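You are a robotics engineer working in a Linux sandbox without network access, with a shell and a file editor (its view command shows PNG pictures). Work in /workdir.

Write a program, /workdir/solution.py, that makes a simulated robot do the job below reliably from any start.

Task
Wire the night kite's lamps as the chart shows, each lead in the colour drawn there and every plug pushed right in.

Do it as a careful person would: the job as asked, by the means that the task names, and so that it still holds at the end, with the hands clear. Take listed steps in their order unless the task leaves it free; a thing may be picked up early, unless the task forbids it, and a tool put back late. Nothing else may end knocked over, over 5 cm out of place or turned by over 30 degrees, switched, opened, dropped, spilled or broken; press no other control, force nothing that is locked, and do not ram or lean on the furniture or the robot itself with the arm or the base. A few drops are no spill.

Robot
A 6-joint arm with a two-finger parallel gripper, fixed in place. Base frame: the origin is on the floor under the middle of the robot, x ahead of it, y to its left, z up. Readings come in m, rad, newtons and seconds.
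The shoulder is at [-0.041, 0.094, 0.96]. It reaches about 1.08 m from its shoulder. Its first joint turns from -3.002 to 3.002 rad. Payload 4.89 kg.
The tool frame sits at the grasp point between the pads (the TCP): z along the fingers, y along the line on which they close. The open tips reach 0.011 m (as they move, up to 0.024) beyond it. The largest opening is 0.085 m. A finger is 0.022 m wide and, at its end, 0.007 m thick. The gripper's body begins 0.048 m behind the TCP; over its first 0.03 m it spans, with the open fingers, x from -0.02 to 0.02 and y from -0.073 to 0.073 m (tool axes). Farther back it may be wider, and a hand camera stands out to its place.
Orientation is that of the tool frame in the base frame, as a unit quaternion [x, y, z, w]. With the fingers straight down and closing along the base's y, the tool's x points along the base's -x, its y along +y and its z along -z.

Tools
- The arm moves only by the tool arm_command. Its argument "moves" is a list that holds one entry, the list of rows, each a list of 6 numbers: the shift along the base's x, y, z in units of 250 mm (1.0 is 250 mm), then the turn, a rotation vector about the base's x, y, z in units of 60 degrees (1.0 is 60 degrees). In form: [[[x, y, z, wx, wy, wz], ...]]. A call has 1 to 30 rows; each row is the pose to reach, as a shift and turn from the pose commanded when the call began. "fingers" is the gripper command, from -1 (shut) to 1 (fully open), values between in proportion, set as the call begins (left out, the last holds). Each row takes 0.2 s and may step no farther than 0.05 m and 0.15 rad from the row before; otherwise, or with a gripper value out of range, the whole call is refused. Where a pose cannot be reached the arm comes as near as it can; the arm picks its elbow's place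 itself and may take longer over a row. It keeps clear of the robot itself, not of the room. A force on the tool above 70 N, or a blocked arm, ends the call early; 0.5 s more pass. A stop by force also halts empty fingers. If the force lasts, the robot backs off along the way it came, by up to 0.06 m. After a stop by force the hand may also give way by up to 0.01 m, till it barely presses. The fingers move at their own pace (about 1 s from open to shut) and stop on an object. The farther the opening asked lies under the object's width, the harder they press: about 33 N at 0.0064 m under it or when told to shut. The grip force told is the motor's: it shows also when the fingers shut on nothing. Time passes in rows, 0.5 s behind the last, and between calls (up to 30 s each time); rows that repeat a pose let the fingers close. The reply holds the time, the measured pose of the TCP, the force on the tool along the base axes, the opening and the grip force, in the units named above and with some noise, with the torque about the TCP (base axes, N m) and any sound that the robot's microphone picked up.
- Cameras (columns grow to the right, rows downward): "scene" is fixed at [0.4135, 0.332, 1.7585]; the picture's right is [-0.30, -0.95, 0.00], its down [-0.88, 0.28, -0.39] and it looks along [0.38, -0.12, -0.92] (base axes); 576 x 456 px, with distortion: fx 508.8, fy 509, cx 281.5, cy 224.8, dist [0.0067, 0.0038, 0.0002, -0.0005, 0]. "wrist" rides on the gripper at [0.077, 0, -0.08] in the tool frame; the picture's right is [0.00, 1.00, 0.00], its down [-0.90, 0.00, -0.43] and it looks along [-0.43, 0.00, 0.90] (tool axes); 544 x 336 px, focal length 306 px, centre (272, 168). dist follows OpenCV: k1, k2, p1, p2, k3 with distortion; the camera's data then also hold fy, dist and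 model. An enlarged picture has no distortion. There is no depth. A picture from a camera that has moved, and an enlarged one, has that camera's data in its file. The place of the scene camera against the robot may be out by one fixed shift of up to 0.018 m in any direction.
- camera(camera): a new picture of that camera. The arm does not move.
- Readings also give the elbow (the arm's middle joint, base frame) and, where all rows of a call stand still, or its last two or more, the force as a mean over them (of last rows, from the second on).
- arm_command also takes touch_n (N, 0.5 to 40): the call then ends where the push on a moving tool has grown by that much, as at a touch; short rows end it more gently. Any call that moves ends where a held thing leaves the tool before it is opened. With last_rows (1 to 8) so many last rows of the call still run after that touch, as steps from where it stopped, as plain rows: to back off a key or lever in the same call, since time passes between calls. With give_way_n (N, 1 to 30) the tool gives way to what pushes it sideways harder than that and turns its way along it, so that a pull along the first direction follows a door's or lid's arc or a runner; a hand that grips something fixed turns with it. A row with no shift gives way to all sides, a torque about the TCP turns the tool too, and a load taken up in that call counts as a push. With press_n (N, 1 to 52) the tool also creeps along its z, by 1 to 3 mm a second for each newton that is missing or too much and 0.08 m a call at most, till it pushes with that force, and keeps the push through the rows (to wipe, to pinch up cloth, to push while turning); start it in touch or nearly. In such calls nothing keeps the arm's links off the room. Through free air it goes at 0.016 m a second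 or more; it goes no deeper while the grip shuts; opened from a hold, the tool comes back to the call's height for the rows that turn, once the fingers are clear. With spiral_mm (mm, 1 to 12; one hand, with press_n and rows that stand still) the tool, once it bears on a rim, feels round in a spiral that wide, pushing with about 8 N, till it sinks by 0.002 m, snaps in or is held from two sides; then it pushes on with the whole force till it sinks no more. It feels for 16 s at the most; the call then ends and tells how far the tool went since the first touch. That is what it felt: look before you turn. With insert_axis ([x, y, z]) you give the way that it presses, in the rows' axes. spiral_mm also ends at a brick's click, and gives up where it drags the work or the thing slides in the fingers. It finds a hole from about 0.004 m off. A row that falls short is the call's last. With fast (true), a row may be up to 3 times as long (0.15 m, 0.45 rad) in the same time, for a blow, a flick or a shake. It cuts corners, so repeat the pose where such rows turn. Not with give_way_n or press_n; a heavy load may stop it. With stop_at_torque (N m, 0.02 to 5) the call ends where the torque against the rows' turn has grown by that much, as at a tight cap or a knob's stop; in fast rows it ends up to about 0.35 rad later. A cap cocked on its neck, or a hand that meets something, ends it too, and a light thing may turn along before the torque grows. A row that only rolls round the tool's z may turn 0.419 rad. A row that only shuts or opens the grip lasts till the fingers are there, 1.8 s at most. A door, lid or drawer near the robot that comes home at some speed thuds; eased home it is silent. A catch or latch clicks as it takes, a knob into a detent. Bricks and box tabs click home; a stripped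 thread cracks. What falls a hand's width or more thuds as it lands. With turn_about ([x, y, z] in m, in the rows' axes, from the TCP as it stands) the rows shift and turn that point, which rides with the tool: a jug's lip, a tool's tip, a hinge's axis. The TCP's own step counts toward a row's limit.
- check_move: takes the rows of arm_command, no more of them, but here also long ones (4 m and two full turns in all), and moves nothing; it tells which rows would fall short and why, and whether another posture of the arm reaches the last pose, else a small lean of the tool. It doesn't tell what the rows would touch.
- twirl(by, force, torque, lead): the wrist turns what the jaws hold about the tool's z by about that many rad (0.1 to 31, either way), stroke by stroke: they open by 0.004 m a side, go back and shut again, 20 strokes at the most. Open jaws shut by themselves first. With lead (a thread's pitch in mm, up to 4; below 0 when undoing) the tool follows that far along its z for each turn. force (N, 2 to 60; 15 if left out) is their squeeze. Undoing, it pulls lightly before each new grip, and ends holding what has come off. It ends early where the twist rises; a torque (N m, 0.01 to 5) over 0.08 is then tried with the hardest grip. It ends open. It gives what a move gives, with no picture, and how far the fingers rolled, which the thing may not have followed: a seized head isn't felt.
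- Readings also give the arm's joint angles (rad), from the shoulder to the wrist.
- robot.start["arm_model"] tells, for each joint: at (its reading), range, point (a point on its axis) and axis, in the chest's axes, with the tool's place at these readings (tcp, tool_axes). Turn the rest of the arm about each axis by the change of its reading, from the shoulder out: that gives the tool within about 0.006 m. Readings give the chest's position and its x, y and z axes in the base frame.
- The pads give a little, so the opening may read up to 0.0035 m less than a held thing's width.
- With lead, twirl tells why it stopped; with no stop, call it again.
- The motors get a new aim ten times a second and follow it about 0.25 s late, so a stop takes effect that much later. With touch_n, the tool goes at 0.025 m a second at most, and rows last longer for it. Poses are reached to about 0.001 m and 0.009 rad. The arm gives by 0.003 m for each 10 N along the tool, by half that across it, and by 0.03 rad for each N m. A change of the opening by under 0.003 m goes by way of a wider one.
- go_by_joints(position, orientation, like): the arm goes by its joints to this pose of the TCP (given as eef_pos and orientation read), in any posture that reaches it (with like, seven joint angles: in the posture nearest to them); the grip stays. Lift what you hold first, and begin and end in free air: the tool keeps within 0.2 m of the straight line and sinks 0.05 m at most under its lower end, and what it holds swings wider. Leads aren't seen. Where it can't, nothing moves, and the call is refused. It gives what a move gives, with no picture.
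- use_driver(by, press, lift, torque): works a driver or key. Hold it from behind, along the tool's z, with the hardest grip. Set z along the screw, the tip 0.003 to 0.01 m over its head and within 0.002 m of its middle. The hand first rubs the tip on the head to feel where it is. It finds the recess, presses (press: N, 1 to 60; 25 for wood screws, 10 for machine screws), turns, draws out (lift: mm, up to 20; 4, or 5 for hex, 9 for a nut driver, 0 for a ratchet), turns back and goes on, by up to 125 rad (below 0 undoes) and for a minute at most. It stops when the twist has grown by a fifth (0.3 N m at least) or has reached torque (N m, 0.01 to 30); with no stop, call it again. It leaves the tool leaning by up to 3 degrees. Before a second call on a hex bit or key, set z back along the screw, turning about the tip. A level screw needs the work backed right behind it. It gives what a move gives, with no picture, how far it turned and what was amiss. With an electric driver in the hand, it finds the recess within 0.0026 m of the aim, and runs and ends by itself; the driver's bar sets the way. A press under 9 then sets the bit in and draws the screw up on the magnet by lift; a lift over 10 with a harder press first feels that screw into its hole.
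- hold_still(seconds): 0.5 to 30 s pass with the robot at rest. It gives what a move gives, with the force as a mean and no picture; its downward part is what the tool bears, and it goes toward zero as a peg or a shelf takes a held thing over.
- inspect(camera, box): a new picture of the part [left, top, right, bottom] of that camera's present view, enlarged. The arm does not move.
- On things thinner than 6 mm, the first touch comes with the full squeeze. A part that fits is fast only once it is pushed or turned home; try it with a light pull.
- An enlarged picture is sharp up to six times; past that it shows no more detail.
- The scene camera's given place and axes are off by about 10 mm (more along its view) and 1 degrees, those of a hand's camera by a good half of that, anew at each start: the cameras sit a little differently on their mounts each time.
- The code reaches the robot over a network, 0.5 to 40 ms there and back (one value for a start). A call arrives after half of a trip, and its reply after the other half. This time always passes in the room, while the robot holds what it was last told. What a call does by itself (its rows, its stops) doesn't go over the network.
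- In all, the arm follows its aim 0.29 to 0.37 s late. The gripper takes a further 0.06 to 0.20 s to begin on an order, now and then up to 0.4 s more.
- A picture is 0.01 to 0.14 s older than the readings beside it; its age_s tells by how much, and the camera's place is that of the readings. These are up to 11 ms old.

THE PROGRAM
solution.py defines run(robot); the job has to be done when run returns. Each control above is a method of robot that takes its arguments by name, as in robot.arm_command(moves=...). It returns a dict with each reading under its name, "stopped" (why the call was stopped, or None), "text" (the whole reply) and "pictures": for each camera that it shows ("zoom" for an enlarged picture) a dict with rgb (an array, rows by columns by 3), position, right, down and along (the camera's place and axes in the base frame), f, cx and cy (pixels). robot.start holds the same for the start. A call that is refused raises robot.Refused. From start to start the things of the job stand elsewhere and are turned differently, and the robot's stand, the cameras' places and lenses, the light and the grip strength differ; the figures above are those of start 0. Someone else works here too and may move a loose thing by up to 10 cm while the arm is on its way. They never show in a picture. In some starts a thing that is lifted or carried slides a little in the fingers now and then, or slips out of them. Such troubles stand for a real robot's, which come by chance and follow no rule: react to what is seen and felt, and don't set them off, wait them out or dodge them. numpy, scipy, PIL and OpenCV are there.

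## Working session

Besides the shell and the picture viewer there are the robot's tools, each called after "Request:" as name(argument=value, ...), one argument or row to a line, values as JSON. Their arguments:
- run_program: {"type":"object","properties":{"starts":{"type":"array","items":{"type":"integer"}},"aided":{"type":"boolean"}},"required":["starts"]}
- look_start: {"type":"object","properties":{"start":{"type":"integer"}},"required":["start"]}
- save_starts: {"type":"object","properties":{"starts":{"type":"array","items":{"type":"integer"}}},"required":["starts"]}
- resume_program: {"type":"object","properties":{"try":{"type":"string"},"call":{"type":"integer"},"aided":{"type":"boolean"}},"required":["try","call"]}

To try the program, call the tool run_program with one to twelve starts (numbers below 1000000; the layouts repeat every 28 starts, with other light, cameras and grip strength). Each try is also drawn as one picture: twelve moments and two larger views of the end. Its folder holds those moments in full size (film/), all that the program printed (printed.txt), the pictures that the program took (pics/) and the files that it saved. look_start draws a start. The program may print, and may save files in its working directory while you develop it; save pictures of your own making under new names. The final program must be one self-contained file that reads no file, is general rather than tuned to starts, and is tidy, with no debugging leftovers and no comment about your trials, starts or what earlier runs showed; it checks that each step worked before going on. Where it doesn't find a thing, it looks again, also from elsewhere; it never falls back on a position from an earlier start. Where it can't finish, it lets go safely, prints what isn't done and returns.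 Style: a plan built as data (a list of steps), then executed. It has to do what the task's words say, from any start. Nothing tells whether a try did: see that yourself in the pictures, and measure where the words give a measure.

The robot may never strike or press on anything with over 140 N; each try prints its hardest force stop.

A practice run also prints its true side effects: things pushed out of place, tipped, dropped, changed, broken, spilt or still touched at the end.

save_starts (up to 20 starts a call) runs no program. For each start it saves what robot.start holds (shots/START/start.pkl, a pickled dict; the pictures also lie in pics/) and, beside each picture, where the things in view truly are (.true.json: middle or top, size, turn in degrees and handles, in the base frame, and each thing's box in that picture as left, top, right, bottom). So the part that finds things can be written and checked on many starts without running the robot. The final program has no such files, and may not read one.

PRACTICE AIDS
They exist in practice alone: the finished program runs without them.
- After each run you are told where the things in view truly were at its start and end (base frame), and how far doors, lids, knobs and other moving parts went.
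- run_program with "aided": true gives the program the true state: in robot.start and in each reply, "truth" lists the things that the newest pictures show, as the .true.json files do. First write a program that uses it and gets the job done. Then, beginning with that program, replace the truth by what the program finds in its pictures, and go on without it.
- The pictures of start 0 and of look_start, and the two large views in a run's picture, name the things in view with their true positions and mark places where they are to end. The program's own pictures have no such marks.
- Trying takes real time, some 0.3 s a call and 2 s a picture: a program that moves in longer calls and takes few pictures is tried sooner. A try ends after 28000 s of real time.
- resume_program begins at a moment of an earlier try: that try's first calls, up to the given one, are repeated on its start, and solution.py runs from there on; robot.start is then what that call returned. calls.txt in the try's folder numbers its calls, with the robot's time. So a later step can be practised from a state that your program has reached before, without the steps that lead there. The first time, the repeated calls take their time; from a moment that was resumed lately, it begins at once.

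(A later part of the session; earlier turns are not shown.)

```bash
cd /workdir; cat parts/10_geometry.py parts/15_hand.py parts/20_kite.py
```

```text
"""Wire the night kite's lamps as its chart shows."""
from collections import Counter, defaultdict
from contextlib import suppress
from dataclasses import dataclass
from functools import lru_cache
from itertools import product
from typing import Callable

import cv2
import numpy as np
from scipy import ndimage
from scipy.optimize import least_squares
from scipy.spatial.transform import Rotation
from scipy.special import expit

UP = np.array([0.0, 0.0, 1.0])


class Trouble(Exception):
    """A step did not work out."""


def unit(v):
    v = np.asarray(v, float)
    return v / max(np.linalg.norm(v), 1e-12)


def rot_x(a):
    return np.array([[1, 0, 0], [0, np.cos(a), -np.sin(a)], [0, np.sin(a), np.cos(a)]])


def rot_y(a):
    return np.array([[np.cos(a), 0, np.sin(a)], [0, 1, 0], [-np.sin(a), 0, np.cos(a)]])


def rot_z(a):
    return np.array([[np.cos(a), -np.sin(a), 0], [np.sin(a), np.cos(a), 0], [0, 0, 1]])


def rotation(vector):
    return cv2.Rodrigues(np.asarray(vector, float))[0]


def turn_between(start, end):
    """Rotation vector, in the base frame, that takes one orientation to another."""
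    return cv2.Rodrigues(end @ start.T)[0].ravel()


def aligning(start, end):
    """The shortest turn that takes one direction to another."""
    return rotation(unit(np.cross(start, end)) * np.arccos(np.clip(start @ end, -1, 1)))


def heading(angle):
    return np.array([np.cos(angle), np.sin(angle), 0.0])


def bearing(v):
    return np.arctan2(v[1], v[0])


def wrap(angle):
    return (angle + np.pi) % (2 * np.pi) - np.pi


def ramp(values, zero, one):
    return np.clip((values - zero) / (one - zero), 0, 1)


def disc(radius):
    return cv2.getStructuringElement(cv2.MORPH_ELLIPSE, (2 * radius + 1,) * 2)


def flat_distance(a, b):
    return np.linalg.norm((np.asarray(a) - b)[..., :2], axis=-1)


# ---------------------------------------------------------------- the arm's geometry

SHOULDER = np.array([0.06, 0.0, 0.96])
UPPER_ARM, FOREARM, SIDE_STEP, WRIST_LINK, HAND_LENGTH = 0.425, 0.392, 0.134, 0.1, 0.242
JOINT_LOW = np.array([-2.9, -1.55, 0.22, -1.05, 0.3, -3.0])
JOINT_HIGH = np.array([2.9, 1.85, 2.75, 4.65, 2.84, 3.0])
POINT_DOWN = np.diag([-1.0, 1.0, -1.0])
CAMERA_AT = np.array([0.077, 0.0, -0.08])
CAMERA_AXES = np.array([[0.0, -0.903, -0.43], [1.0, 0.0, 0.0], [0.0, -0.43, 0.903]])


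def hand(yaw, pitch):
    """Fingers down and camera towards the robot, then pitched and yawed."""
    return rot_z(yaw) @ rot_y(pitch) @ POINT_DOWN


def arm_points(q):
    """Elbow, end of the forearm, first and second wrist joint, and the tool's axes."""
    plane = rot_z(q[0])
    wrist_axes = plane @ rot_y(q[1] + q[2] - q[3])
    elbow = SHOULDER + plane @ (UPPER_ARM * rot_y(q[1])[:, 2])
    forearm_end = elbow + plane @ (FOREARM * rot_y(q[1] + q[2])[:, 2])
    first = forearm_end + SIDE_STEP * plane[:, 1]
    second = first + WRIST_LINK * wrist_axes[:, 0]
    return elbow, forearm_end, first, second, wrist_axes @ rot_x(np.pi / 2 - q[4]) @ POINT_DOWN @ rot_z(q[5])


def tool_pose(q):
    *_, wrist, axes = arm_points(q)
    return wrist + HAND_LENGTH * axes[:, 2], axes


def joints_for(position, axes, strict=True):
    """Joint angles of the elbow-up posture, or None if the pose is out of reach."""
    wrist = position - HAND_LENGTH * axes[:, 2] - SHOULDER
    radius = np.hypot(wrist[0], wrist[1])
    if radius < SIDE_STEP + 0.03:
        return None
    swing = bearing(wrist) - np.arcsin(SIDE_STEP / radius)
    plane = rot_z(swing)
    along, wrist = plane.T @ axes[:, 2], plane.T @ wrist
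    side, pitch = -np.arcsin(np.clip(along[1], -1, 1)), np.arctan2(-along[0], -along[2])
    spin = (plane @ rot_y(pitch) @ rot_x(-side) @ POINT_DOWN).T @ axes
    out, high = wrist[0] - WRIST_LINK * np.cos(pitch), wrist[2] + WRIST_LINK * np.sin(pitch)
    cosine = (out ** 2 + high ** 2 - UPPER_ARM ** 2 - FOREARM ** 2) / (2 * UPPER_ARM * FOREARM)
    elbow = np.arccos(np.clip(cosine, -1, 1))
    lift = np.arctan2(out, high) - np.arctan2(FOREARM * np.sin(elbow), UPPER_ARM + FOREARM * np.cos(elbow))
    q = np.array([swing, lift, elbow, lift + elbow - pitch, side + np.pi / 2, np.arctan2(spin[1, 0], spin[0, 0])])
    return None if strict and ((q < JOINT_LOW).any() or (q > JOINT_HIGH).any()) else q


# ---------------------------------------------------------------- pictures

class View:
    """A picture with the place, axes (right, down, along) and lens of its camera."""

    def __init__(self, picture, position, axes):
        self.rgb = np.ascontiguousarray(picture["rgb"])
        self.position, self.axes = position, axes
        self.focal = np.array([picture["f"], picture.get("fy", picture["f"])], float)
        self.centre = np.array([picture["cx"], picture["cy"]], float) - 0.5
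        self.size = np.array(self.rgb.shape[1::-1])
        if picture.get("dist") is not None:
            lens = np.array([[self.focal[0], 0, self.centre[0]], [0, self.focal[1], self.centre[1]], [0, 0, 1]])
            self.rgb = cv2.undistort(self.rgb, lens, np.array(picture["dist"], float))
        self.hidden = np.zeros(self.rgb.shape[:2], np.float32)
        self.gains, self.cache = np.ones(3), {}

    def depth(self, points):
        return (points - self.position) @ self.axes[:, 2]

    def project(self, points):
        local = (points - self.position) @ self.axes
        return local[..., :2] / np.maximum(local[..., 2:], 1e-3) * self.focal + self.centre

    def ray(self, pixels):
        flat = (np.asarray(pixels, float) - self.centre) / self.focal
        return np.concatenate([flat, np.ones_like(flat[..., :1])], -1) @ self.axes.T

    def on_plane(self, pixels, height):
        ray = self.ray(pixels)
        return self.position + ray * (height - self.position[2]) / np.minimum(ray[..., 2:], -1e-6)

    def sample(self, image, points, outside=0.0):
        """The image's values where the points (rows by columns by 3) show."""
        return sample_pixels(image, self.project(points), outside)

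    def sees(self, points):
        return self.sample(self.hidden, points, 1.0) < 0.05


def sample_pixels(image, pixels, outside=0.0):
    return cv2.remap(image, np.clip(pixels, -9999, 9999).astype(np.float32), None, cv2.INTER_LINEAR,
                     borderMode=cv2.BORDER_CONSTANT, borderValue=(outside,) * 4)


def camera_axes(picture):
    return Rotation.from_matrix(np.array([picture["right"], picture["down"], picture["along"]]).T).as_matrix()


def plane_grid(xs, ys, height):
    """Points of a level plane; rows run along x and columns along y."""
    x, y = np.meshgrid(xs, ys, indexing="ij")
    return np.dstack([x, y, np.full(x.shape, height)])


# ---------------------------------------------------------------- the hand's shape (tool frame)

FINGER_TIP, FINGER_HALF_WIDTH, FULL_OPENING = 0.0244, 0.011, 0.085


def finger_tip(opening):
    """How far the fingers reach beyond the TCP; they swing on links."""
    return FINGER_TIP - 0.0571 + np.sqrt(0.0571 ** 2 - (opening / 2 - 0.0053) ** 2)


def block(front, back):
    """Corners of a block between two rectangles, each (x from, x to, y from, y to, z), in mm."""
    return np.array([[[[r[i], r[2 + j], r[4]] for j in (0, 1)] for i in (0, 1)] for r in (front, back)]) / 1000


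def finger_blocks(opening):
    y, z = opening * 500, finger_tip(opening) * 1000
    left = [block((-11, 11, y, y + 7.5, z), (-11, 11, y, y + 7.5, z - 38)),
            block((-8, 8, y + 7, y + 12, z - 6), (-8, 8, y + 7, y + 15, z - 34)),
            block((-14, 14, y + 1, y + 16, z - 35), (-14, 14, y + 1, y + 33, z - 47)),
            block((-14, 14, y + 1, y + 34, z - 47), (-20, 20, 0, 69, -72))]
    return left + [corners * [1, -1, 1] for corners in left]


BODY_BLOCKS = [block((-20, 20, -69, 69, -72), (-20, 20, -62, 62, -95)),
               block((-20, 20, -30, 30, -68), (-39, 39, -25, 25, -106)),
               block((-39, 39, -20, 20, -106), (-40, 40, -20, 20, -200)),
               block((-30, 30, -32, 32, -106), (-30, 30, -32, 32, -200)),
               block((-56, -32, -20, 20, -86), (-56, -32, -20, 20, -129)),
               block((72, 91, -17, 17, -86), (63, 100, -17, 17, -108)),
               block((63, 100, -17, 17, -108), (30, 80, -8, 8, -130))]
WRIST_BLOCK = block((-50, 50, -50, 50, -200), (-50, 50, -50, 50, -300))
JOINT_SHELL = 0.065 * np.vstack([np.eye(3), -np.eye(3)])


def skin(corners, spacing):
    """Points all over the faces of a block."""
    counts = [int(np.linalg.norm(np.diff(corners, axis=k), axis=-1).max() / spacing) + 2 for k in range(3)]
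    shares = np.stack(np.meshgrid(*[np.linspace(0, 1, n) for n in counts], indexing="ij"), -1).reshape(-1, 3)
    shares = shares[((shares == 0) | (shares == 1)).any(1)]
    weights = [np.stack([1 - shares[:, k], shares[:, k]], 1) for k in range(3)]
    return np.einsum("ni,nj,nk,ijkd->nd", *weights, corners)


@lru_cache(maxsize=None)
def hand_points(opening):
    fingers = [skin(corners, spacing) for corners, spacing in zip(finger_blocks(opening), [0.003, 0.004, 0.006, 0.009] * 2)]
    return np.vstack(fingers + [skin(corners, 0.01) for corners in BODY_BLOCKS] + [skin(WRIST_BLOCK, 0.03)])


# ---------------------------------------------------------------- the kite (x to its nose, y to its left)

USUAL_TABLE_HEIGHT = 0.74
BOX_HEIGHT = 0.0225
RING_RADIUS = 0.0035
SAIL = np.array([[0.165, 0.0], [-0.117, 0.245], [-0.117, -0.245]])
SOCKETS = {
    "POWER": (0.0, 0.048), "A": (0.0, 0.016), "B": (0.0, -0.016), "C": (0.0, -0.048),
    "BATTERY": (-0.080, 0.0), "nose IN": (0.088, 0.011),
    "left IN": (-0.057, 0.074), "left OUT": (-0.057, 0.126), "left tip IN": (-0.086, 0.172),
    "right IN": (-0.057, -0.074), "right OUT": (-0.057, -0.126), "right tip IN": (-0.086, -0.172),
}
BOXES = [(-0.024, 0.016, -0.064, 0.064), (-0.102, -0.066, -0.036, 0.036), (0.068, 0.100, -0.024, 0.024),
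         (-0.077, -0.045, 0.061, 0.139), (-0.077, -0.045, -0.139, -0.061),
         (-0.106, -0.074, 0.159, 0.207), (-0.106, -0.074, -0.207, -0.159)]
LAMPS = [(-0.061, 0.100), (-0.061, -0.100), (-0.090, 0.194), (-0.090, -0.194), (0.084, -0.011)]
LAMP_RADIUS = 0.0095
CLAMPS = [((0.022, 0.119 * side), (0.043, 0.142 * side)) for side in (1, -1)]


@dataclass
class Kite:
    origin: np.ndarray
    yaw: float

    @property
    def table(self):
        return self.origin[2]

    def to_base(self, points):
        return np.asarray(points, float) @ rot_z(self.yaw).T + self.origin

    def to_kite(self, points):
        return (np.asarray(points, float) - self.origin) @ rot_z(self.yaw)

    def socket(self, name):
        return self.to_base([*SOCKETS[name], BOX_HEIGHT])


def find_sail(view):
    """The kite's rough pose from the dark blue of its sail, or None."""
    step, half = 0.004, 70
    xs, ys = np.arange(0.0, 1.4, step), np.arange(-0.7, 1.1, step)
    rgb = view.rgb.astype(np.float32) + 4
    blue = (rgb[..., 2] > 1.7 * rgb[..., 0]) & (rgb[..., 2] > 1.45 * rgb[..., 1])
    wood = (rgb[..., 0] > 1.4 * rgb[..., 2]) & (rgb[..., 1] > 1.1 * rgb[..., 2])
    votes = view.sample(blue.astype(np.float32) - wood, plane_grid(xs, ys, USUAL_TABLE_HEIGHT))
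    best, found = 0.3, None
    for yaw in np.radians(np.arange(-180, 180, 3)):
        corners = SAIL @ rot_z(yaw)[:2, :2].T / step + half
        inside = cv2.fillPoly(np.zeros((2 * half + 1,) * 2, np.float32), [np.int32(corners[:, ::-1] * 16)], 1, shift=4)
        rim = cv2.dilate(inside, np.ones((7, 7))) - inside
        match = cv2.filter2D(votes, -1, (inside - rim) / (inside + rim).sum(), borderType=cv2.BORDER_CONSTANT)
        row, column = np.unravel_index(match.argmax(), match.shape)
        if match[row, column] > best:
            best, found = match[row, column], Kite(np.array([xs[row], ys[column], USUAL_TABLE_HEIGHT]), yaw)
    return found


def ring_match(view, points, step):
    """How well a socket's bright ring fits at each point of a level grid."""
    offsets = np.arange(-round(0.006 / step), round(0.006 / step) + 1) * step
    ring = np.exp(-((np.hypot(*np.meshgrid(offsets, offsets)) - RING_RADIUS) / 0.0008) ** 2).astype(np.float32)
    grey = view.sample(view.rgb.astype(np.float32).mean(2), points)
    grey += np.random.default_rng(0).normal(0, 1, grey.shape).astype(np.float32)
    match = np.pad(cv2.matchTemplate(grey, ring, cv2.TM_CCOEFF_NORMED), len(offsets) // 2)
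    return match * view.sees(points)


def find_sockets(view, rough):
    """The kite's pose at which the pattern of its sockets fits the rings in the view, or None."""
    step, slack = 0.0005, 80
    xs, ys = np.arange(-0.17, 0.17, step), np.arange(-0.25, 0.25, step)
    match = ring_match(view, rough.to_base(plane_grid(xs, ys, BOX_HEIGHT)), step)
    match = cv2.GaussianBlur(cv2.dilate(np.clip(match - 0.4, 0, 0.4), np.ones((11, 11))), (0, 0), 2)
    best, found = 6 * 0.3, None
    for yaw in np.radians(np.arange(-7, 7, 0.5)):
        cells = np.int32((np.array(list(SOCKETS.values())) @ rot_z(yaw)[:2, :2].T - [xs[0], ys[0]]) / step)
        total = sum(match[r - slack:r + slack, c - slack:c + slack] for r, c in cells)
        row, column = np.unravel_index(total.argmax(), total.shape)
        if total[row, column] > best:
            best = total[row, column]
            found = Kite(rough.to_base([(row - slack) * step, (column - slack) * step, 0]), rough.yaw + yaw)
    return found


def find_ring(view, near, slack):
    """The pixel of the socket's ring that lies within slack of a point, or None."""
    step = 0.00025
    offsets = np.arange(-slack - 0.006, slack + 0.006, step)
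    grid = near + plane_grid(offsets, offsets, 0)
    match = ring_match(view, grid, step)
    row, column = np.unravel_index(match.argmax(), match.shape)
    if match[row, column] < 0.65:
        return None
    weight = np.clip(match[row - 3:row + 4, column - 3:column + 4] - 0.8 * match[row, column], 0, None)
    return view.project(np.tensordot(weight, grid[row - 3:row + 4, column - 3:column + 4], 2) / weight.sum())
```

```bash
cd /workdir; cat parts/40_world.py parts/50_arm.py parts/70_plan.py
```

```text
# ---------------------------------------------------------------- what stands on the table, as maps of heights

CELL = 0.002
MAP_X, MAP_Y = np.arange(-0.26, 0.56, CELL), np.arange(-0.68, 0.68, CELL)
PLAN = plane_grid(MAP_X, MAP_Y, 0)[..., :2]
SEATED_HEIGHT = BOX_HEIGHT + BODY_HALF
ARCH_HEIGHT, HOOK_HEIGHT, PROUD = 0.11, 0.085, 0.0017
NO_LOAD = np.zeros((0, 3))


def cell_at(x, y):
    return tuple(np.int32((values - marks[0]) / CELL + 0.5).clip(0, len(marks) - 1)
                 for values, marks in ((x, MAP_X), (y, MAP_Y)))


def distance_to_segment(points, start, end):
    start, way = np.asarray(start)[:2], (np.asarray(end) - start)[:2]
    share = np.clip((points[..., :2] - start) @ way / max(way @ way, 1e-12), 0, 1)
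    return np.linalg.norm(points[..., :2] - start - share[..., None] * way, axis=-1)


def kite_heights():
    x, y = PLAN[..., 0], PLAN[..., 1]
    parts = [0.0012 * cv2.fillPoly(np.zeros(x.shape, np.uint8), [np.int32((SAIL - PLAN[0, 0])[:, ::-1] / CELL)], 1)]
    parts += [0.006 * (distance_to_segment(PLAN, SAIL[0], tip) < 0.004) for tip in SAIL[1:]]
    parts += [0.014 * (distance_to_segment(PLAN, *clamp) < 0.0095) for clamp in CLAMPS]
    parts += [BOX_HEIGHT * ((x > x0) & (x < x1) & (y > y0) & (y < y1)) for x0, x1, y0, y1 in BOXES]
    for lamp in LAMPS:
        dome = LAMP_RADIUS ** 2 - flat_distance(PLAN, lamp) ** 2
        parts.append((BOX_HEIGHT + np.sqrt(np.abs(dome))) * (dome > 0))
    return np.max(parts, 0).astype(np.float32)


def grown(heights, cells):
    """The map with all that stands up made wider and higher."""
    return cv2.dilate(heights + cells * CELL * np.float32(heights > 0.002), disc(cells))


class Obstacles:
    """Tells what it costs to put the hand somewhere: nothing in free air, endless in something solid."""

    def __init__(self, kite, solid, cables, arches, hooks):
        prices, layers = zip((np.inf, np.maximum(solid, 0.0005)), (4, grown(solid, 1)), (2, grown(solid, 2)),
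                             (0.7, grown(solid, 5)), (5, cables), (1.5, cv2.dilate(cables, disc(2))),
                             (2, arches), (0.7, cv2.blur(arches, (41, 41)) * 1.3), (3, hooks), (8, 0.8 * hooks))
        self.kite, self.prices, self.layers = kite, np.array(prices), np.stack(layers, -1)
        self.ceiling = self.layers.max(-1)

    def depths(self, points):
        """How deep the points reach into each layer."""
        x, y, z = rot_z(-self.kite.yaw) @ (points.T - self.kite.origin[:, None])
        rows, columns = cell_at(x, y)
        low = np.flatnonzero(z < self.ceiling[rows, columns])
        return (self.layers[rows[low], columns[low]] - z[low, None]).max(0, initial=0)

    def cost(self, pose, opening, load=NO_LOAD):
        """The load is given as offsets from the TCP, along the base's axes."""
        joints = joints_for(*pose)
        if joints is None:
            return np.inf
        wrist = np.array(arm_points(joints)[1:4])[:, None] + JOINT_SHELL
        points = np.vstack([pose[0] + hand_points(round(opening, 3)) @ pose[1].T, pose[0] + load, *wrist])
        strain = 2 * ramp(joints[2], 0.6, JOINT_LOW[2]) + 2 * ramp(abs(joints[5]), 2.7, JOINT_HIGH[5])
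        return self.prices[self.depths(points) > 0].sum() + strain


class World:
    """The kite, the chart, the loose leads as last seen, and the plugs that have been put in."""

    def __init__(self, kite):
        self.kite, self.grid = kite, kite.to_base(plane_grid(MAP_X, MAP_Y, 0))
        self.fittings = kite_heights()
        self.chart = np.zeros_like(self.fittings)
        self.table = np.zeros(self.fittings.shape, bool)
        self.loose = {colour: np.zeros(self.fittings.shape, bool) for colour in COLOURS}
        self.plugged, self.arches, self.trailing = {}, set(), {}

    def cell(self, points):
        local = self.kite.to_kite(points)
        return cell_at(local[..., 0], local[..., 1])

    def seated(self, socket, colour):
        return Plug(colour, self.kite.socket(socket) + BODY_HALF * UP, -UP)

    def note_pulled_out(self, socket):
        """The socket is empty again; its plug should be somewhere near."""
        plug = Plug(self.plugged.pop(socket), self.kite.socket(socket), heading(0))
        self.trailing.pop(socket, None)
        for ends in [ends for ends in self.arches if socket in ends]:
            self.arches.remove(ends)
            self.trailing[ends[ends[0] == socket]] = plug

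    def has_lookalike(self, view, point):
        """Whether a label, a lamp, a clamp or a plug that is in shows at the point, and might pass for a loose plug."""
        lamps = [(*lamp, BOX_HEIGHT + 0.004) for lamp in LAMPS]
        clamps = [(*spot, 0.012) for clamp in CLAMPS for spot in np.linspace(*clamp, 3)]
        fixed = self.kite.to_base(lamps + clamps + [(*SOCKETS[socket], SEATED_HEIGHT) for socket in self.plugged])
        pixel = view.project(point)
        return (np.linalg.norm(view.project(fixed) - pixel, axis=1).min() < 11
                or self.fittings[self.cell(view.on_plane(pixel, self.kite.table + BOX_HEIGHT))] > 0.02)

    def may_trail(self, anchor, plug):
        """Whether a cable from the socket would reach to the plug."""
        return flat_distance(plug.at(-PLUG_HALF), self.kite.socket(anchor)) < LEAD_SPAN[plug.colour] - 0.04

    def may_lie(self, plug):
        """Whether a loose plug could be there: not within the kite's fittings, the chart or a plug that is in."""
        cell = self.cell(plug.centre)
        return (plug.centre[2] - self.kite.table > max(self.fittings[cell], self.chart[cell]) + 0.003
                and all(flat_distance(plug.centre, self.kite.socket(socket)) > 0.009 for socket in self.plugged))

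    def note_table(self, view):
        """Marks the table's bare top; holes in the wood's colour are things that lie on it."""
        wood = view.sample(colour_map(view, "wood"), self.grid) > 0.5
        self.table = cv2.morphologyEx(np.uint8(wood), cv2.MORPH_CLOSE, disc(10)).astype(bool) & (self.chart == 0)

    def note_leads(self, views):
        """Marks what all the views show lying on the table or the sail."""
        points = self.grid + 0.004 * UP
        seen = np.all([view.sees(points) for view in views], 0)
        ground = (self.table | (self.fittings > 0)) & (cv2.dilate(self.fittings, disc(2)) < 0.01)
        for colour in COLOURS:
            shows = np.uint8([view.sample(colour_map(view, colour), points) > 0.3 for view in views])
            found = shows[0].astype(bool) & np.all([cv2.dilate(other, disc(2)) for other in shows], 0)
            self.loose[colour] = np.where(seen, found & ground, self.loose[colour])

    def lead_of(self, plug):
        """The cells of the plug's lead, also beyond other leads that cross it."""
        everything = cv2.dilate(np.uint8(sum(self.loose.values()) > 0), disc(2))
        labels = ndimage.label(everything)[0]
        return (labels == labels[self.cell(plug.centre)]) & self.loose[plug.colour]

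    def lies_free(self, plug, others):
        """Whether the lead shows unbroken from this plug to another."""
        labels = ndimage.label(self.loose[plug.colour], np.ones((3, 3)))[0]
        return any(labels[self.cell(other.centre)] == labels[self.cell(plug.centre)] for other in others if other is not plug)

    def cable_spots(self, colour):
        """Straight pieces of the loose cables of one colour, each given as a plug that might lie there."""
        cells = cv2.erode(np.uint8(self.table | (self.fittings > 0)), disc(4)) * self.loose[colour]
        labels = ndimage.label(cv2.dilate(cells, disc(3)))[0] * cells
        points, spots = self.grid[(labels > 0) & (np.bincount(labels.ravel())[labels] > 100)], []
        for socket in [socket for socket, plugged in self.plugged.items() if plugged == colour]:
            reach = LEAD_SPAN[colour] * (1 if socket in self.trailing else 0.43)
            points = points[flat_distance(points, self.kite.socket(socket)) > reach]
        for point in points:
            piece = points[flat_distance(points, point) < 0.014]
            if len(piece) > 12 and all(flat_distance(point, spot.centre) > 0.009 for spot in spots):
                spreads, ways = np.linalg.eigh(np.cov(piece[:, :2].T))
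                if spreads[0] < 0.0025 ** 2 and spreads[1] > 0.0065 ** 2:
                    spots.append(Plug(colour, piece.mean(0) + PLUG_RADIUS * UP, np.r_[ways[:, 1], 0]))
        return spots

    def forget(self, colour, cells):
        self.loose[colour] &= ~cells

    def obstacles(self, target=None, also_plugged=(), left_out=None):
        """The target plug is no obstacle to the hand that goes for it."""
        loose = np.uint8(sum(self.loose.values()) > 0)
        if target is not None:
            loose[distance_to_segment(self.grid, target.at(-0.022), target.at(0.018)) < 0.0105] = 0
        solid = np.max([self.fittings, self.chart, 0.0135 * cv2.morphologyEx(loose, cv2.MORPH_OPEN, disc(2))], 0)
        apart = np.full(solid.shape, np.inf)
        for socket in {*self.plugged, *also_plugged} - {left_out}:
            apart = np.minimum(apart, flat_distance(PLAN, SOCKETS[socket]))
        solid = np.maximum(solid, (SEATED_HEIGHT + BODY_HALF) * (apart < 0.007) + 0.015 * (apart < 0.004))
        hooks = HOOK_HEIGHT * (apart < 0.012)
        return Obstacles(self.kite, *np.float32([solid, 0.0045 * loose, self.cables_aloft(), hooks]))

    def cables_aloft(self):
        """About how high the cables of the plugs that are in may stand."""
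        heights = np.zeros_like(self.fittings)
        for socket, plug in self.trailing.items():
            near = distance_to_segment(self.grid, self.kite.socket(socket), plug.centre) < 0.02
            heights[near] = HOOK_HEIGHT * ramp(flat_distance(self.grid[near], plug.centre), 0.06, 0.16)
        for ends in self.arches:
            heights[distance_to_segment(PLAN, *(SOCKETS[end] for end in ends)) < 0.025] = ARCH_HEIGHT
        return heights


# ---------------------------------------------------------------- moving the arm

def rows_for_one_call(poses):
    """How many of the rows to send, so that the arm pauses where it is slow anyway."""
    if len(poses) <= ROWS_PER_CALL:
        return len(poses)
    return min(range(ROWS_PER_CALL, 2, -1), key=lambda count: np.linalg.norm(poses[count][0] - poses[count - 1][0])
               + 0.0001 * (ROWS_PER_CALL - count))


class Arm:
    """Sends rows, and keeps track of the commanded pose and of what was heard."""

    def __init__(self, robot):
        self.robot, self.reading = robot, robot.start
        self.aim = self.pose
        self.heard, self.heard_pop = "", False

    @property
    def pose(self):
        return np.array(self.reading["eef_pos"]), Rotation.from_quat(self.reading["orientation"]).as_matrix()

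    @property
    def opening(self):
        return self.reading["gripper_width"]

    def follow(self, poses, opening=None, **options):
        """Runs through the poses; returns why the arm stopped early, or None."""
        self.heard = ""
        if opening is not None:
            options["fingers"] = float(np.clip(2 * opening / FULL_OPENING - 1, -1, 1))
        while poses:
            count = rows_for_one_call(poses)
            part, poses = poses[:count], poses[count:]
            rows = [np.r_[(position - self.aim[0]) / 0.25, turn_between(self.aim[1], axes) / np.radians(60)].tolist()
                    for position, axes in part]
            try:
                self.reading = self.robot.arm_command(moves=[rows], **options)
            except self.robot.Refused as refusal:
                raise Trouble(f"a move was refused: {refusal}") from refusal
            self.heard += str(self.reading.get("heard", ""))
            self.heard_pop |= "pop" in self.heard
            self.update_aim(part[-1], bool(self.reading["stopped"]) or "press_n" in options)
            if self.reading["stopped"]:
                return self.reading["stopped"]
        return None

    def update_aim(self, wanted, lost_track):
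        """Blends in the measured pose, so that a lasting offset is made up for by the next move."""
        position, axes = self.pose
        share = 1.0 if lost_track or np.linalg.norm(position - wanted[0]) > 0.006 else 0.6
        self.aim = (wanted[0] + share * (position - wanted[0]), rotation(share * turn_between(wanted[1], axes)) @ wanted[1])

    def line_to(self, pose, pace, rest=0, **options):
        return self.follow(rows_along(straight(self.aim, pose), pace) + [pose] * rest, **options)

    def set_opening(self, opening):
        return self.follow([self.aim] * 2, opening)


# ---------------------------------------------------------------- the plan

ATTEMPTS_IN_A_ROW, ATTEMPTS = 3, 12


@dataclass
class Step:
    title: str
    action: Callable
    is_done: Callable
    is_urgent: Callable = lambda: False
    attempts: int = 0


def make_plan(worker, leads):
    """The hub is filled from left to right, so that the hand can lean over the sockets that are still free."""
    world = worker.world

    def wiring(colour, *ends):
        return Step(f"the {colour} lead from {ends[0]} to {ends[1]}", lambda: worker.wire(colour, *ends),
                    is_done=lambda: all(end in world.plugged for end in ends),
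                    is_urgent=lambda: any(end in world.plugged for end in ends))

    def place_in_line(lead):
        return min((abs(SOCKETS[end][0]), -SOCKETS[end][1]) for end in lead[1:])

    return [Step("the check after a plug was heard to pop", worker.check_all, lambda: not worker.arm.heard_pop,
                 is_urgent=lambda: True),
            *[wiring(*lead) for lead in sorted(leads, key=place_in_line)],
            Step("the check that every plug is right in", worker.check_all, lambda: worker.checked >= {*world.plugged}),
            Step("taking the hand clear", worker.park, lambda: worker.parked)]


def attempt(title, action):
    try:
        action()
    except Exception as trouble:
        print(f"Trouble with {title}: {trouble}")
        return False
    return True


def execute(plan, worker):
    """Takes the first open step, urgent ones before others; one that keeps failing waits for the others."""
    while open_steps := [step for step in plan if not step.is_done() and step.attempts < ATTEMPTS]:
        step = min(open_steps, key=lambda step: (not step.is_urgent(), step.attempts // ATTEMPTS_IN_A_ROW))
        step.attempts += 1
        if not attempt(step.title, step.action):
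            attempt("putting things down", worker.recover)


def run(robot):
    worker = Worker(robot)
    try:
        worker.find_kite()
        plan = make_plan(worker, worker.study_chart())
    except Trouble as trouble:
        print(f"No lead is wired: {trouble}")
        return
    execute(plan, worker)
    undone = [step.title for step in plan if not step.is_done()]
    print("Not done: " + "; ".join(undone) if undone else "All leads are wired as the chart shows.")
```

```bash
cd /workdir; cat parts/45_planning.py
```

```text
# ---------------------------------------------------------------- choosing grasps and ways

GRIP_AT, HELD_OPENING, RELEASE_OPENING = -0.0055, 0.013, 0.021
ON_PLUG, ON_CABLE = (0.0105, 0.0142), (0.0007, 0.009)
STAND_OFF, HOVER, DRAG, SLACK, HOOK = 0.05, 0.017, 0.02, 0.012, 0.027
ROW_SHIFT, ROW_TURN, ROWS_PER_CALL = 0.045, 0.135, 30


def straight(start, end):
    """A leg, that is the pose as a function of progress, along a straight line."""
    turn = turn_between(start[1], end[1])
    return lambda s: (start[0] + s * (end[0] - start[0]), rotation(s * turn) @ start[1])


def swept(start, end):
    """A leg on which all joints turn evenly."""
    first, last = joints_for(*start, strict=False), joints_for(*end, strict=False)
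    slip = start[0] - tool_pose(first)[0]

    def pose(s):
        position, axes = tool_pose(first + s * (last - first))
        return position + (1 - s) * slip, axes
    return pose


def rows_along(leg, pace=1.0, smooth=False):
    """Poses along a leg, each within one row's step of the one before.

    Smooth rows start and end slowly, and come to rest wherever a call will have to end.
    """
    marks = np.linspace(0, 1, 25)
    poses = [leg(s) for s in marks]
    steps = [max(np.linalg.norm(b[0] - a[0]) / ROW_SHIFT, np.linalg.norm(turn_between(a[1], b[1])) / ROW_TURN, 1e-6)
             for a, b in zip(poses, poses[1:])]
    travelled = np.r_[0, np.cumsum(steps)]
    least = travelled[-1] / pace
    if smooth:
        parts = int(np.ceil(1.6 * least / (ROWS_PER_CALL - 4)))
        count = int(np.ceil(1.6 * least / parts)) + 2
        eased = (1 - np.cos(np.pi * np.arange(1, count + 1) / count)) / 2
        shares = (np.arange(parts)[:, None] + eased).ravel() / parts
    else:
        shares = np.arange(1, np.ceil(least) + 1) / np.ceil(least)
    return [leg(s) for s in np.interp(shares * travelled[-1], travelled, marks)]


def backed_off(pose, distance=STAND_OFF):
    return pose[0] - distance * pose[1][:, 2], pose[1]


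def shifted(pose, shift):
    return pose[0] + shift, pose[1]


def raised(pose, level):
    """The pose lifted to a level at least, and drawn in as far as the arm needs it."""
    position, inward = np.r_[pose[0][:2], max(pose[0][2], level)], -heading(bearing(pose[0] - SHOULDER))
    for pull in np.arange(0, 0.4, 0.01):
        if joints_for(position + pull * inward, pose[1], strict=False)[2] > 0.45:
            break
    return position + pull * inward, pose[1]


def route(obstacles, start, goal, opening, load=NO_LOAD, **style):
    """The cheapest of a few ways between two poses, as rows."""
    table = obstacles.kite.table
    middle = (obstacles.kite.to_base([-0.15, 0, 0.36]), swept(start, goal)(0.5)[1])
    ways = [[]] + [vias for level in (table + 0.16, table + 0.3) for vias in (
        [raised(goal, level)], [raised(start, level)], [raised(start, level), raised(goal, level)])]
    best, found = np.inf, None
    for vias in ways + [[raised(start, table + 0.3), raised(middle, 0), raised(goal, table + 0.3)]]:
        stops = [start, *vias, goal]
        rows = [row for a, b in zip(stops, stops[1:]) for row in rows_along(swept(a, b), **style)]
        cost = 0.3 * len(rows) + sum(obstacles.cost(row, opening, load) for row in rows[1:-1])
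        if cost < best:
            best, found = cost, rows
        if best < 0.3 * len(rows) + 1:
            break
    if found is None:
        raise Trouble("there is no free way for the hand")
    return found


@dataclass
class Grasp:
    pose: tuple
    opening: float
    held: Plug
    cost: float


def grasp_of(plug, slant, skew, roll, depth, flip):
    """The tool's pose, and the plug as it will then be held; the fingers slant towards the pin."""
    normal = rotation(roll * plug.axis) @ plug.normal()
    along = rotation(skew * normal) @ plug.axis
    z, x = np.cos(slant) * along - np.sin(slant) * normal, np.sin(slant) * along + np.cos(slant) * normal
    side, upright = np.copysign(1, np.cos(slant)), ramp(np.sin(slant), 0.77, 0.99)
    grip_at = side * GRIP_AT * (1 - upright)
    corner = plug.at(grip_at) - depth * normal - side * FINGER_HALF_WIDTH * upright * along
    pose = corner - FINGER_TIP * z + side * FINGER_HALF_WIDTH * x, np.array([flip * x, flip * np.cross(z, x), z]).T
    return pose, Plug(plug.colour, plug.at(grip_at) - grip_at * along, along).in_frame(pose)


def grasp_choices(plug, to_insert):
    """Ways to grasp a plug, with what speaks against each, the best first."""
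    slants, flips, widest_skew = [(40, 0), (45, 0.3), (35, 1), (49, 1.5)], [(1, 0)], 30
    if not to_insert:
        slants = [(90 + lean, abs(lean) / 30) for lean in (0, 15, -15, 30, -30, 40, -40, 50, -50, 55, -55)]
        flips, widest_skew = [(1, 0), (-1, 0)], 40
    skews, rolls = [(skew, abs(skew) / 10) for skew in range(-widest_skew, widest_skew + 1, 10)], [(0, 0)]
    if abs(plug.axis[2]) > 0.75:
        skews, rolls = [(0, 0)], [(roll, 0) for roll in range(0, 360, 15)]
    depths, gaps = [(0.0053, 0), (0.004, 1.5), (0.0028, 4)], [(0.025, 0), (0.02, 1.2), (0.017, 4)]
    return sorted((sum(price for _, price in choices), [value for value, _ in choices])
                  for choices in product(slants, skews, rolls, depths, gaps, flips))


def choose_grasp(obstacles, plug, to_insert=True, then=lambda pose, held: 0, limit=np.inf):
    """The cheapest grasp under the limit, or None; then tells the cost of going on from a grasp."""
    best = None
    for price, (slant, skew, roll, depth, gap, flip) in grasp_choices(plug, to_insert):
        if price >= limit:
            break
        pose, held = grasp_of(plug, *np.radians([slant, skew, roll]), depth, flip)
        opening = gap + abs(skew) * 0.0004
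        for distance, weight in ((0, 1), (0.015, 0.33), (STAND_OFF, 0.33)):
            price += weight * obstacles.cost(backed_off(pose, distance), opening) if price < limit else 0
        price += obstacles.cost(pose, HELD_OPENING) / 4 if price < limit else 0
        price += then(pose, held) if price < limit else 0
        if price < limit:
            best, limit = Grasp(pose, opening, held, price), price
    return best


def choose_any_grasp(obstacles, plug):
    """A grasp or None, and whether it holds the plug as it must be held for plugging in."""
    fitting = choose_grasp(obstacles, plug, limit=14)
    return fitting or choose_grasp(obstacles, plug, to_insert=False, limit=30), fitting is not None


def choose_cable_grasp(world, spots):
    """The best of the spots on a cable, and its grasp: near a plug, the other plug will come to lie apart."""
    obstacles, best, limit = world.obstacles(), None, 30
    for spot in spots:
        bodies = world.grid[cv2.erode(np.uint8(world.loose[spot.colour]), disc(2)) > 0]
        price = 100 * abs(flat_distance(bodies, spot.centre).min(initial=0.14) - 0.035)
        grasp = choose_grasp(obstacles, spot, to_insert=False, limit=min(limit - price, 12))
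        if grasp:
            best, limit = (spot, grasp), price + grasp.cost
    if best is None:
        raise Trouble("no cable lies so that it can be grasped")
    return best


def seat_pose(held, seated, yaw):
    """The tool's pose that puts the held plug home, the fingers pointing along yaw."""
    axes = hand(0, -np.radians(40))
    axes = rot_z(yaw) @ aligning(axes @ held.axis, -UP) @ axes
    return seated.centre - axes @ held.centre, axes


def seat_costs(obstacles, held, seated):
    """What each yaw of the hand costs at a socket."""
    costs = {}
    for yaw in np.radians(np.arange(-130, 131, 10)):
        pose = seat_pose(held, seated, yaw)
        costs[yaw] = obstacles.cost(pose, RELEASE_OPENING) + obstacles.cost(backed_off(pose), RELEASE_OPENING) / 2 + abs(yaw) / 2
    return costs


def choose_yaw(costs, cable_way):
    """Cost and yaw: the fingers should point the way the cable goes, or it may loop round them."""
    return min((cost + 18 * ramp(abs(wrap(yaw - cable_way)), 0.6, 2.2) ** 2, yaw) for yaw, cost in costs.items())


def landing_distance(colour):
    """How far from the socket the other plug comes to lie when a lead is drawn over the table."""
    return LEAD_SPAN[colour] - 0.067


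def hanging_tip(held, axes):
    """From the held plug's middle to the pin of the other one, when the lead hangs free."""
    axis = axes @ held.axis
    lean = heading(bearing(-axis - 0.3 * axes[:, 0]))
    return HOOK * lean - PLUG_HALF * axis * [1, 1, 0] - (LEAD_SPAN[held.colour] - 0.007 - 0.052 * max(-axis[2], 0)) * UP


def hanging_points(held, axes):
    tip = axes @ held.centre + hanging_tip(held, axes)
    return np.array([tip + rise * UP + 0.015 * heading(a) for rise in (0, 0.05, 0.1) for a in (0, 2.1, 4.2)])


def strip_costs(world):
    """A function that tells what speaks against drawing a plug along a strip of the table."""
    rooms = [cv2.distanceTransform(np.uint8(cells), cv2.DIST_L2, 3) * CELL
             for cells in (world.table & (world.fittings == 0), sum(world.loose.values()) == 0)]

    def cost(start, end):
        room, free = (apart[world.cell(np.linspace(start, end, 24))] for apart in rooms)
        return (30 * ramp(room, 0.012, 0).mean() + 3 * ramp(room.min(), 0.03, 0.005)
                + 14 * ramp(free, 0.03, 0.005).mean() + 4 * ramp(free.min(), 0.02, 0.005))
    return cost


def drape(obstacles, held, goal, way, distance, slack=0.0):
    """Rows that set a hanging lead down and draw it to the goal, so that it trails the given way; None if blocked.

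    To leave slack in the cable, they draw it that much too far and come back.
    """
    offset = goal[1] @ held.centre
    touch = goal[0] + offset + (distance + PLUG_HALF + DRAG) * heading(way)
    top = np.r_[touch[:2], obstacles.kite.table] - hanging_tip(held, goal[1]) - offset
    if joints_for(top + 0.03 * UP, goal[1]) is None:
        return None
    points = np.vstack([hand_points(HELD_OPENING), held.at(BODY_HALF), held.at(PLUG_HALF)]) @ goal[1].T
    line = np.linspace(top, goal[0] - slack * heading(way), 17)
    line = np.vstack([line, np.linspace(line[-1], goal[0], 3 if slack else 0)])
    lifts = np.array([obstacles.depths(position + points)[2] for position in line])
    line[:, 2] = np.maximum.accumulate((line[:, 2] + np.maximum(lifts, np.r_[0, lifts[:-1]]))[::-1])[::-1]
    rows = [(position, goal[1]) for position in [line[0] + rise * UP for rise in (0.03, 0.022, 0.011)] + list(line)]
    rows += rows_along(straight(rows[-1], goal), 0.3)
    return rows if lifts.max() < 0.07 and all(joints_for(*row) is not None for row in rows) else None


def orbit(held, start, goal, anchor):
    """Legs that take a tethered plug round its lead's other end, which stays in front of the fingers."""
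    first, last = held.placed(start).centre - anchor, held.placed(goal).centre - anchor
    radius = max(0.065, min(np.hypot(*first[:2]), np.hypot(*last[:2])))
    slack = LEAD_SPAN[held.colour] - 0.105
    level = anchor[2] + min(np.sqrt(max(slack ** 2 - radius ** 2, 0.05 ** 2)), 0.105)
    turning = swept(start, goal)
    yaws = np.unwrap([bearing(turning(s)[1][:, 1]) for s in np.linspace(0, 1, 21)])
    turn = yaws[-1] - yaws[0] + wrap(bearing(last) - bearing(first) - yaws[-1] + yaws[0])

    def pose(s):
        rise, going, sink = ramp(s, 0, 0.25), ramp(s, 0.12, 0.88), ramp(s, 0.85, 1)
        out = np.interp(s, [0.04, 0.25, 0.6, 0.85], [np.hypot(*first[:2]), radius, radius, np.hypot(*last[:2])])
        centre = anchor + out * heading(bearing(first) + turn * ramp(s, 0.12, 0.85))
        centre[2] = level + (1 - rise) * (first[2] + anchor[2] - level) + sink * (last[2] + anchor[2] - level)
        axes = turning(going)[1]
        return centre - axes @ held.centre, axes
    return pose, abs(turn)


def finish(obstacles, world, anchor, socket, pose, held, costs):
    """Cost, yaw and rows for taking a tethered plug from its grasp to just over its socket."""
    seated, anchor = world.seated(socket, held.colour), world.seated(anchor, held.colour).centre
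    cost, yaw = choose_yaw(costs, bearing(anchor - seated.centre))
    leg, turn = orbit(held, pose, shifted(seat_pose(held, seated, yaw), HOVER * UP), anchor)
    rows = rows_along(leg, 0.7, smooth=True)
    rows_cost = max(obstacles.cost(row, HELD_OPENING) for row in rows[3:-3]) if all(joints_for(*row) is not None for row in rows) else np.inf
    return cost + turn + min(rows_cost, 4) / 2 if np.isfinite(rows_cost) else np.inf, yaw, rows


@dataclass
class Layout:
    """Which socket gets the first plug, at which yaw of the hand, and where the other plug is to lie meanwhile."""
    first: str
    second: str
    yaw: float
    trailing: Plug
    cost: float
    rows: list = None


def choose_layout(world, held, ends, tried):
    """The layout that makes both plugs easiest to put in, or None; it shuns spots that have been tried."""
    colour, strip_cost, before, options = held.colour, strip_costs(world), world.obstacles(), []
    aloft = cv2.blur(world.cables_aloft(), (21, 21))
    for first, second in (ends, ends[::-1]):
        after, seated = world.obstacles(also_plugged=[first]), world.seated(first, colour)
        first_costs = seat_costs(before, held, seated)
        second_costs = seat_costs(after, held, world.seated(second, colour))
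        least = choose_yaw(second_costs, bearing(seated.centre - world.kite.socket(second)))[0]
        for way in np.radians(np.arange(-180, 180, 7.5)):
            spot = np.r_[seated.centre[:2], world.kite.table + PLUG_RADIUS] + landing_distance(colour) * heading(way)
            trailing = Plug(colour, spot, heading(way))
            cost, yaw = choose_yaw(first_costs, way)
            cost += strip_cost(trailing.at(-0.03), trailing.at(PLUG_HALF + DRAG))
            cost += 10 * sum(flat_distance(spot, earlier) < 0.07 for earlier in tried)
            cost += 80 * aloft[world.cell(np.linspace(seated.centre + 0.03 * trailing.axis, spot, 20))].mean()
            options.append((cost + least, Layout(first, second, yaw, trailing, cost), after, second_costs))
    best, limit = None, 80
    for bound, layout, after, second_costs in sorted(options, key=lambda option: option[0]):
        if bound >= limit - 1:
            break
        goal = shifted(seat_pose(held, world.seated(layout.first, colour), layout.yaw), HOVER * UP)
        layout.rows = drape(before, held, goal, bearing(layout.trailing.axis), landing_distance(colour), SLACK)
        if not layout.rows or np.isinf(before.cost(layout.rows[0], HELD_OPENING, hanging_points(held, goal[1]))):
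            continue
        layout.cost += 60 * (layout.rows[16][0][2] - goal[0][2] - 0.03)
        grasp = choose_grasp(after, layout.trailing, limit=min(limit - bound, 14))
        if grasp:
            onward = finish(after, world, layout.first, layout.second, grasp.pose, grasp.held, second_costs)[0]
            layout.cost += grasp.cost + onward
            if layout.cost < limit:
                best, limit = layout, layout.cost
    return best


def usual_grasp(plug):
    return grasp_of(plug, np.radians(40), 0, 0, 0.0053, 1)


def choose_strip(world, held, pose):
    """Rows that lay a lead out on a free strip of the table, where its trailing plug is easy to take; or None."""
    strip_cost, obstacles, options = strip_costs(world), world.obstacles(), []
    lying, span = held.placed(pose), LEAD_SPAN[held.colour] - 0.012
    for x, y in product(np.arange(-0.15, 0.16, 0.03), np.arange(-0.54, 0.55, 0.03)):
        end = world.kite.to_base([x, y, PLUG_RADIUS + 0.003])
        if not world.table[world.cell(end)]:
            continue
        for off in np.radians([-45, -30, -15, 0, 15, 30, 45]):
            way = bearing(end - SHOULDER) + off
            trailing = Plug(held.colour, end + span * heading(way) - 0.003 * UP, heading(way))
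            cost = strip_cost(end - 0.03 * trailing.axis, trailing.at(PLUG_HALF + DRAG + 0.01))
            options.append((cost + abs(abs(off) - 0.4) + 2 * flat_distance(end, lying.centre), end, way, trailing))
    flat = aligning(lying.axis, heading(bearing(lying.axis))) @ pose[1]
    for cost, end, way, trailing in sorted(options, key=lambda option: option[0]):
        if cost > 20:
            break
        if obstacles.cost(usual_grasp(trailing)[0], 0.025) > 6.5:
            continue
        for turn in np.radians([0, 30, -30, 60, -60]):
            axes = rot_z(way + np.pi + turn - bearing(lying.axis)) @ flat
            goal = end - axes @ held.centre, axes
            rows = obstacles.cost(goal, 0.03) < 4 and drape(obstacles, held, goal, way, span)
            if rows and np.isfinite(obstacles.cost(rows[0], HELD_OPENING, hanging_points(held, axes))):
                if choose_grasp(obstacles, trailing, limit=5):
                    return rows
                break
    return None
```

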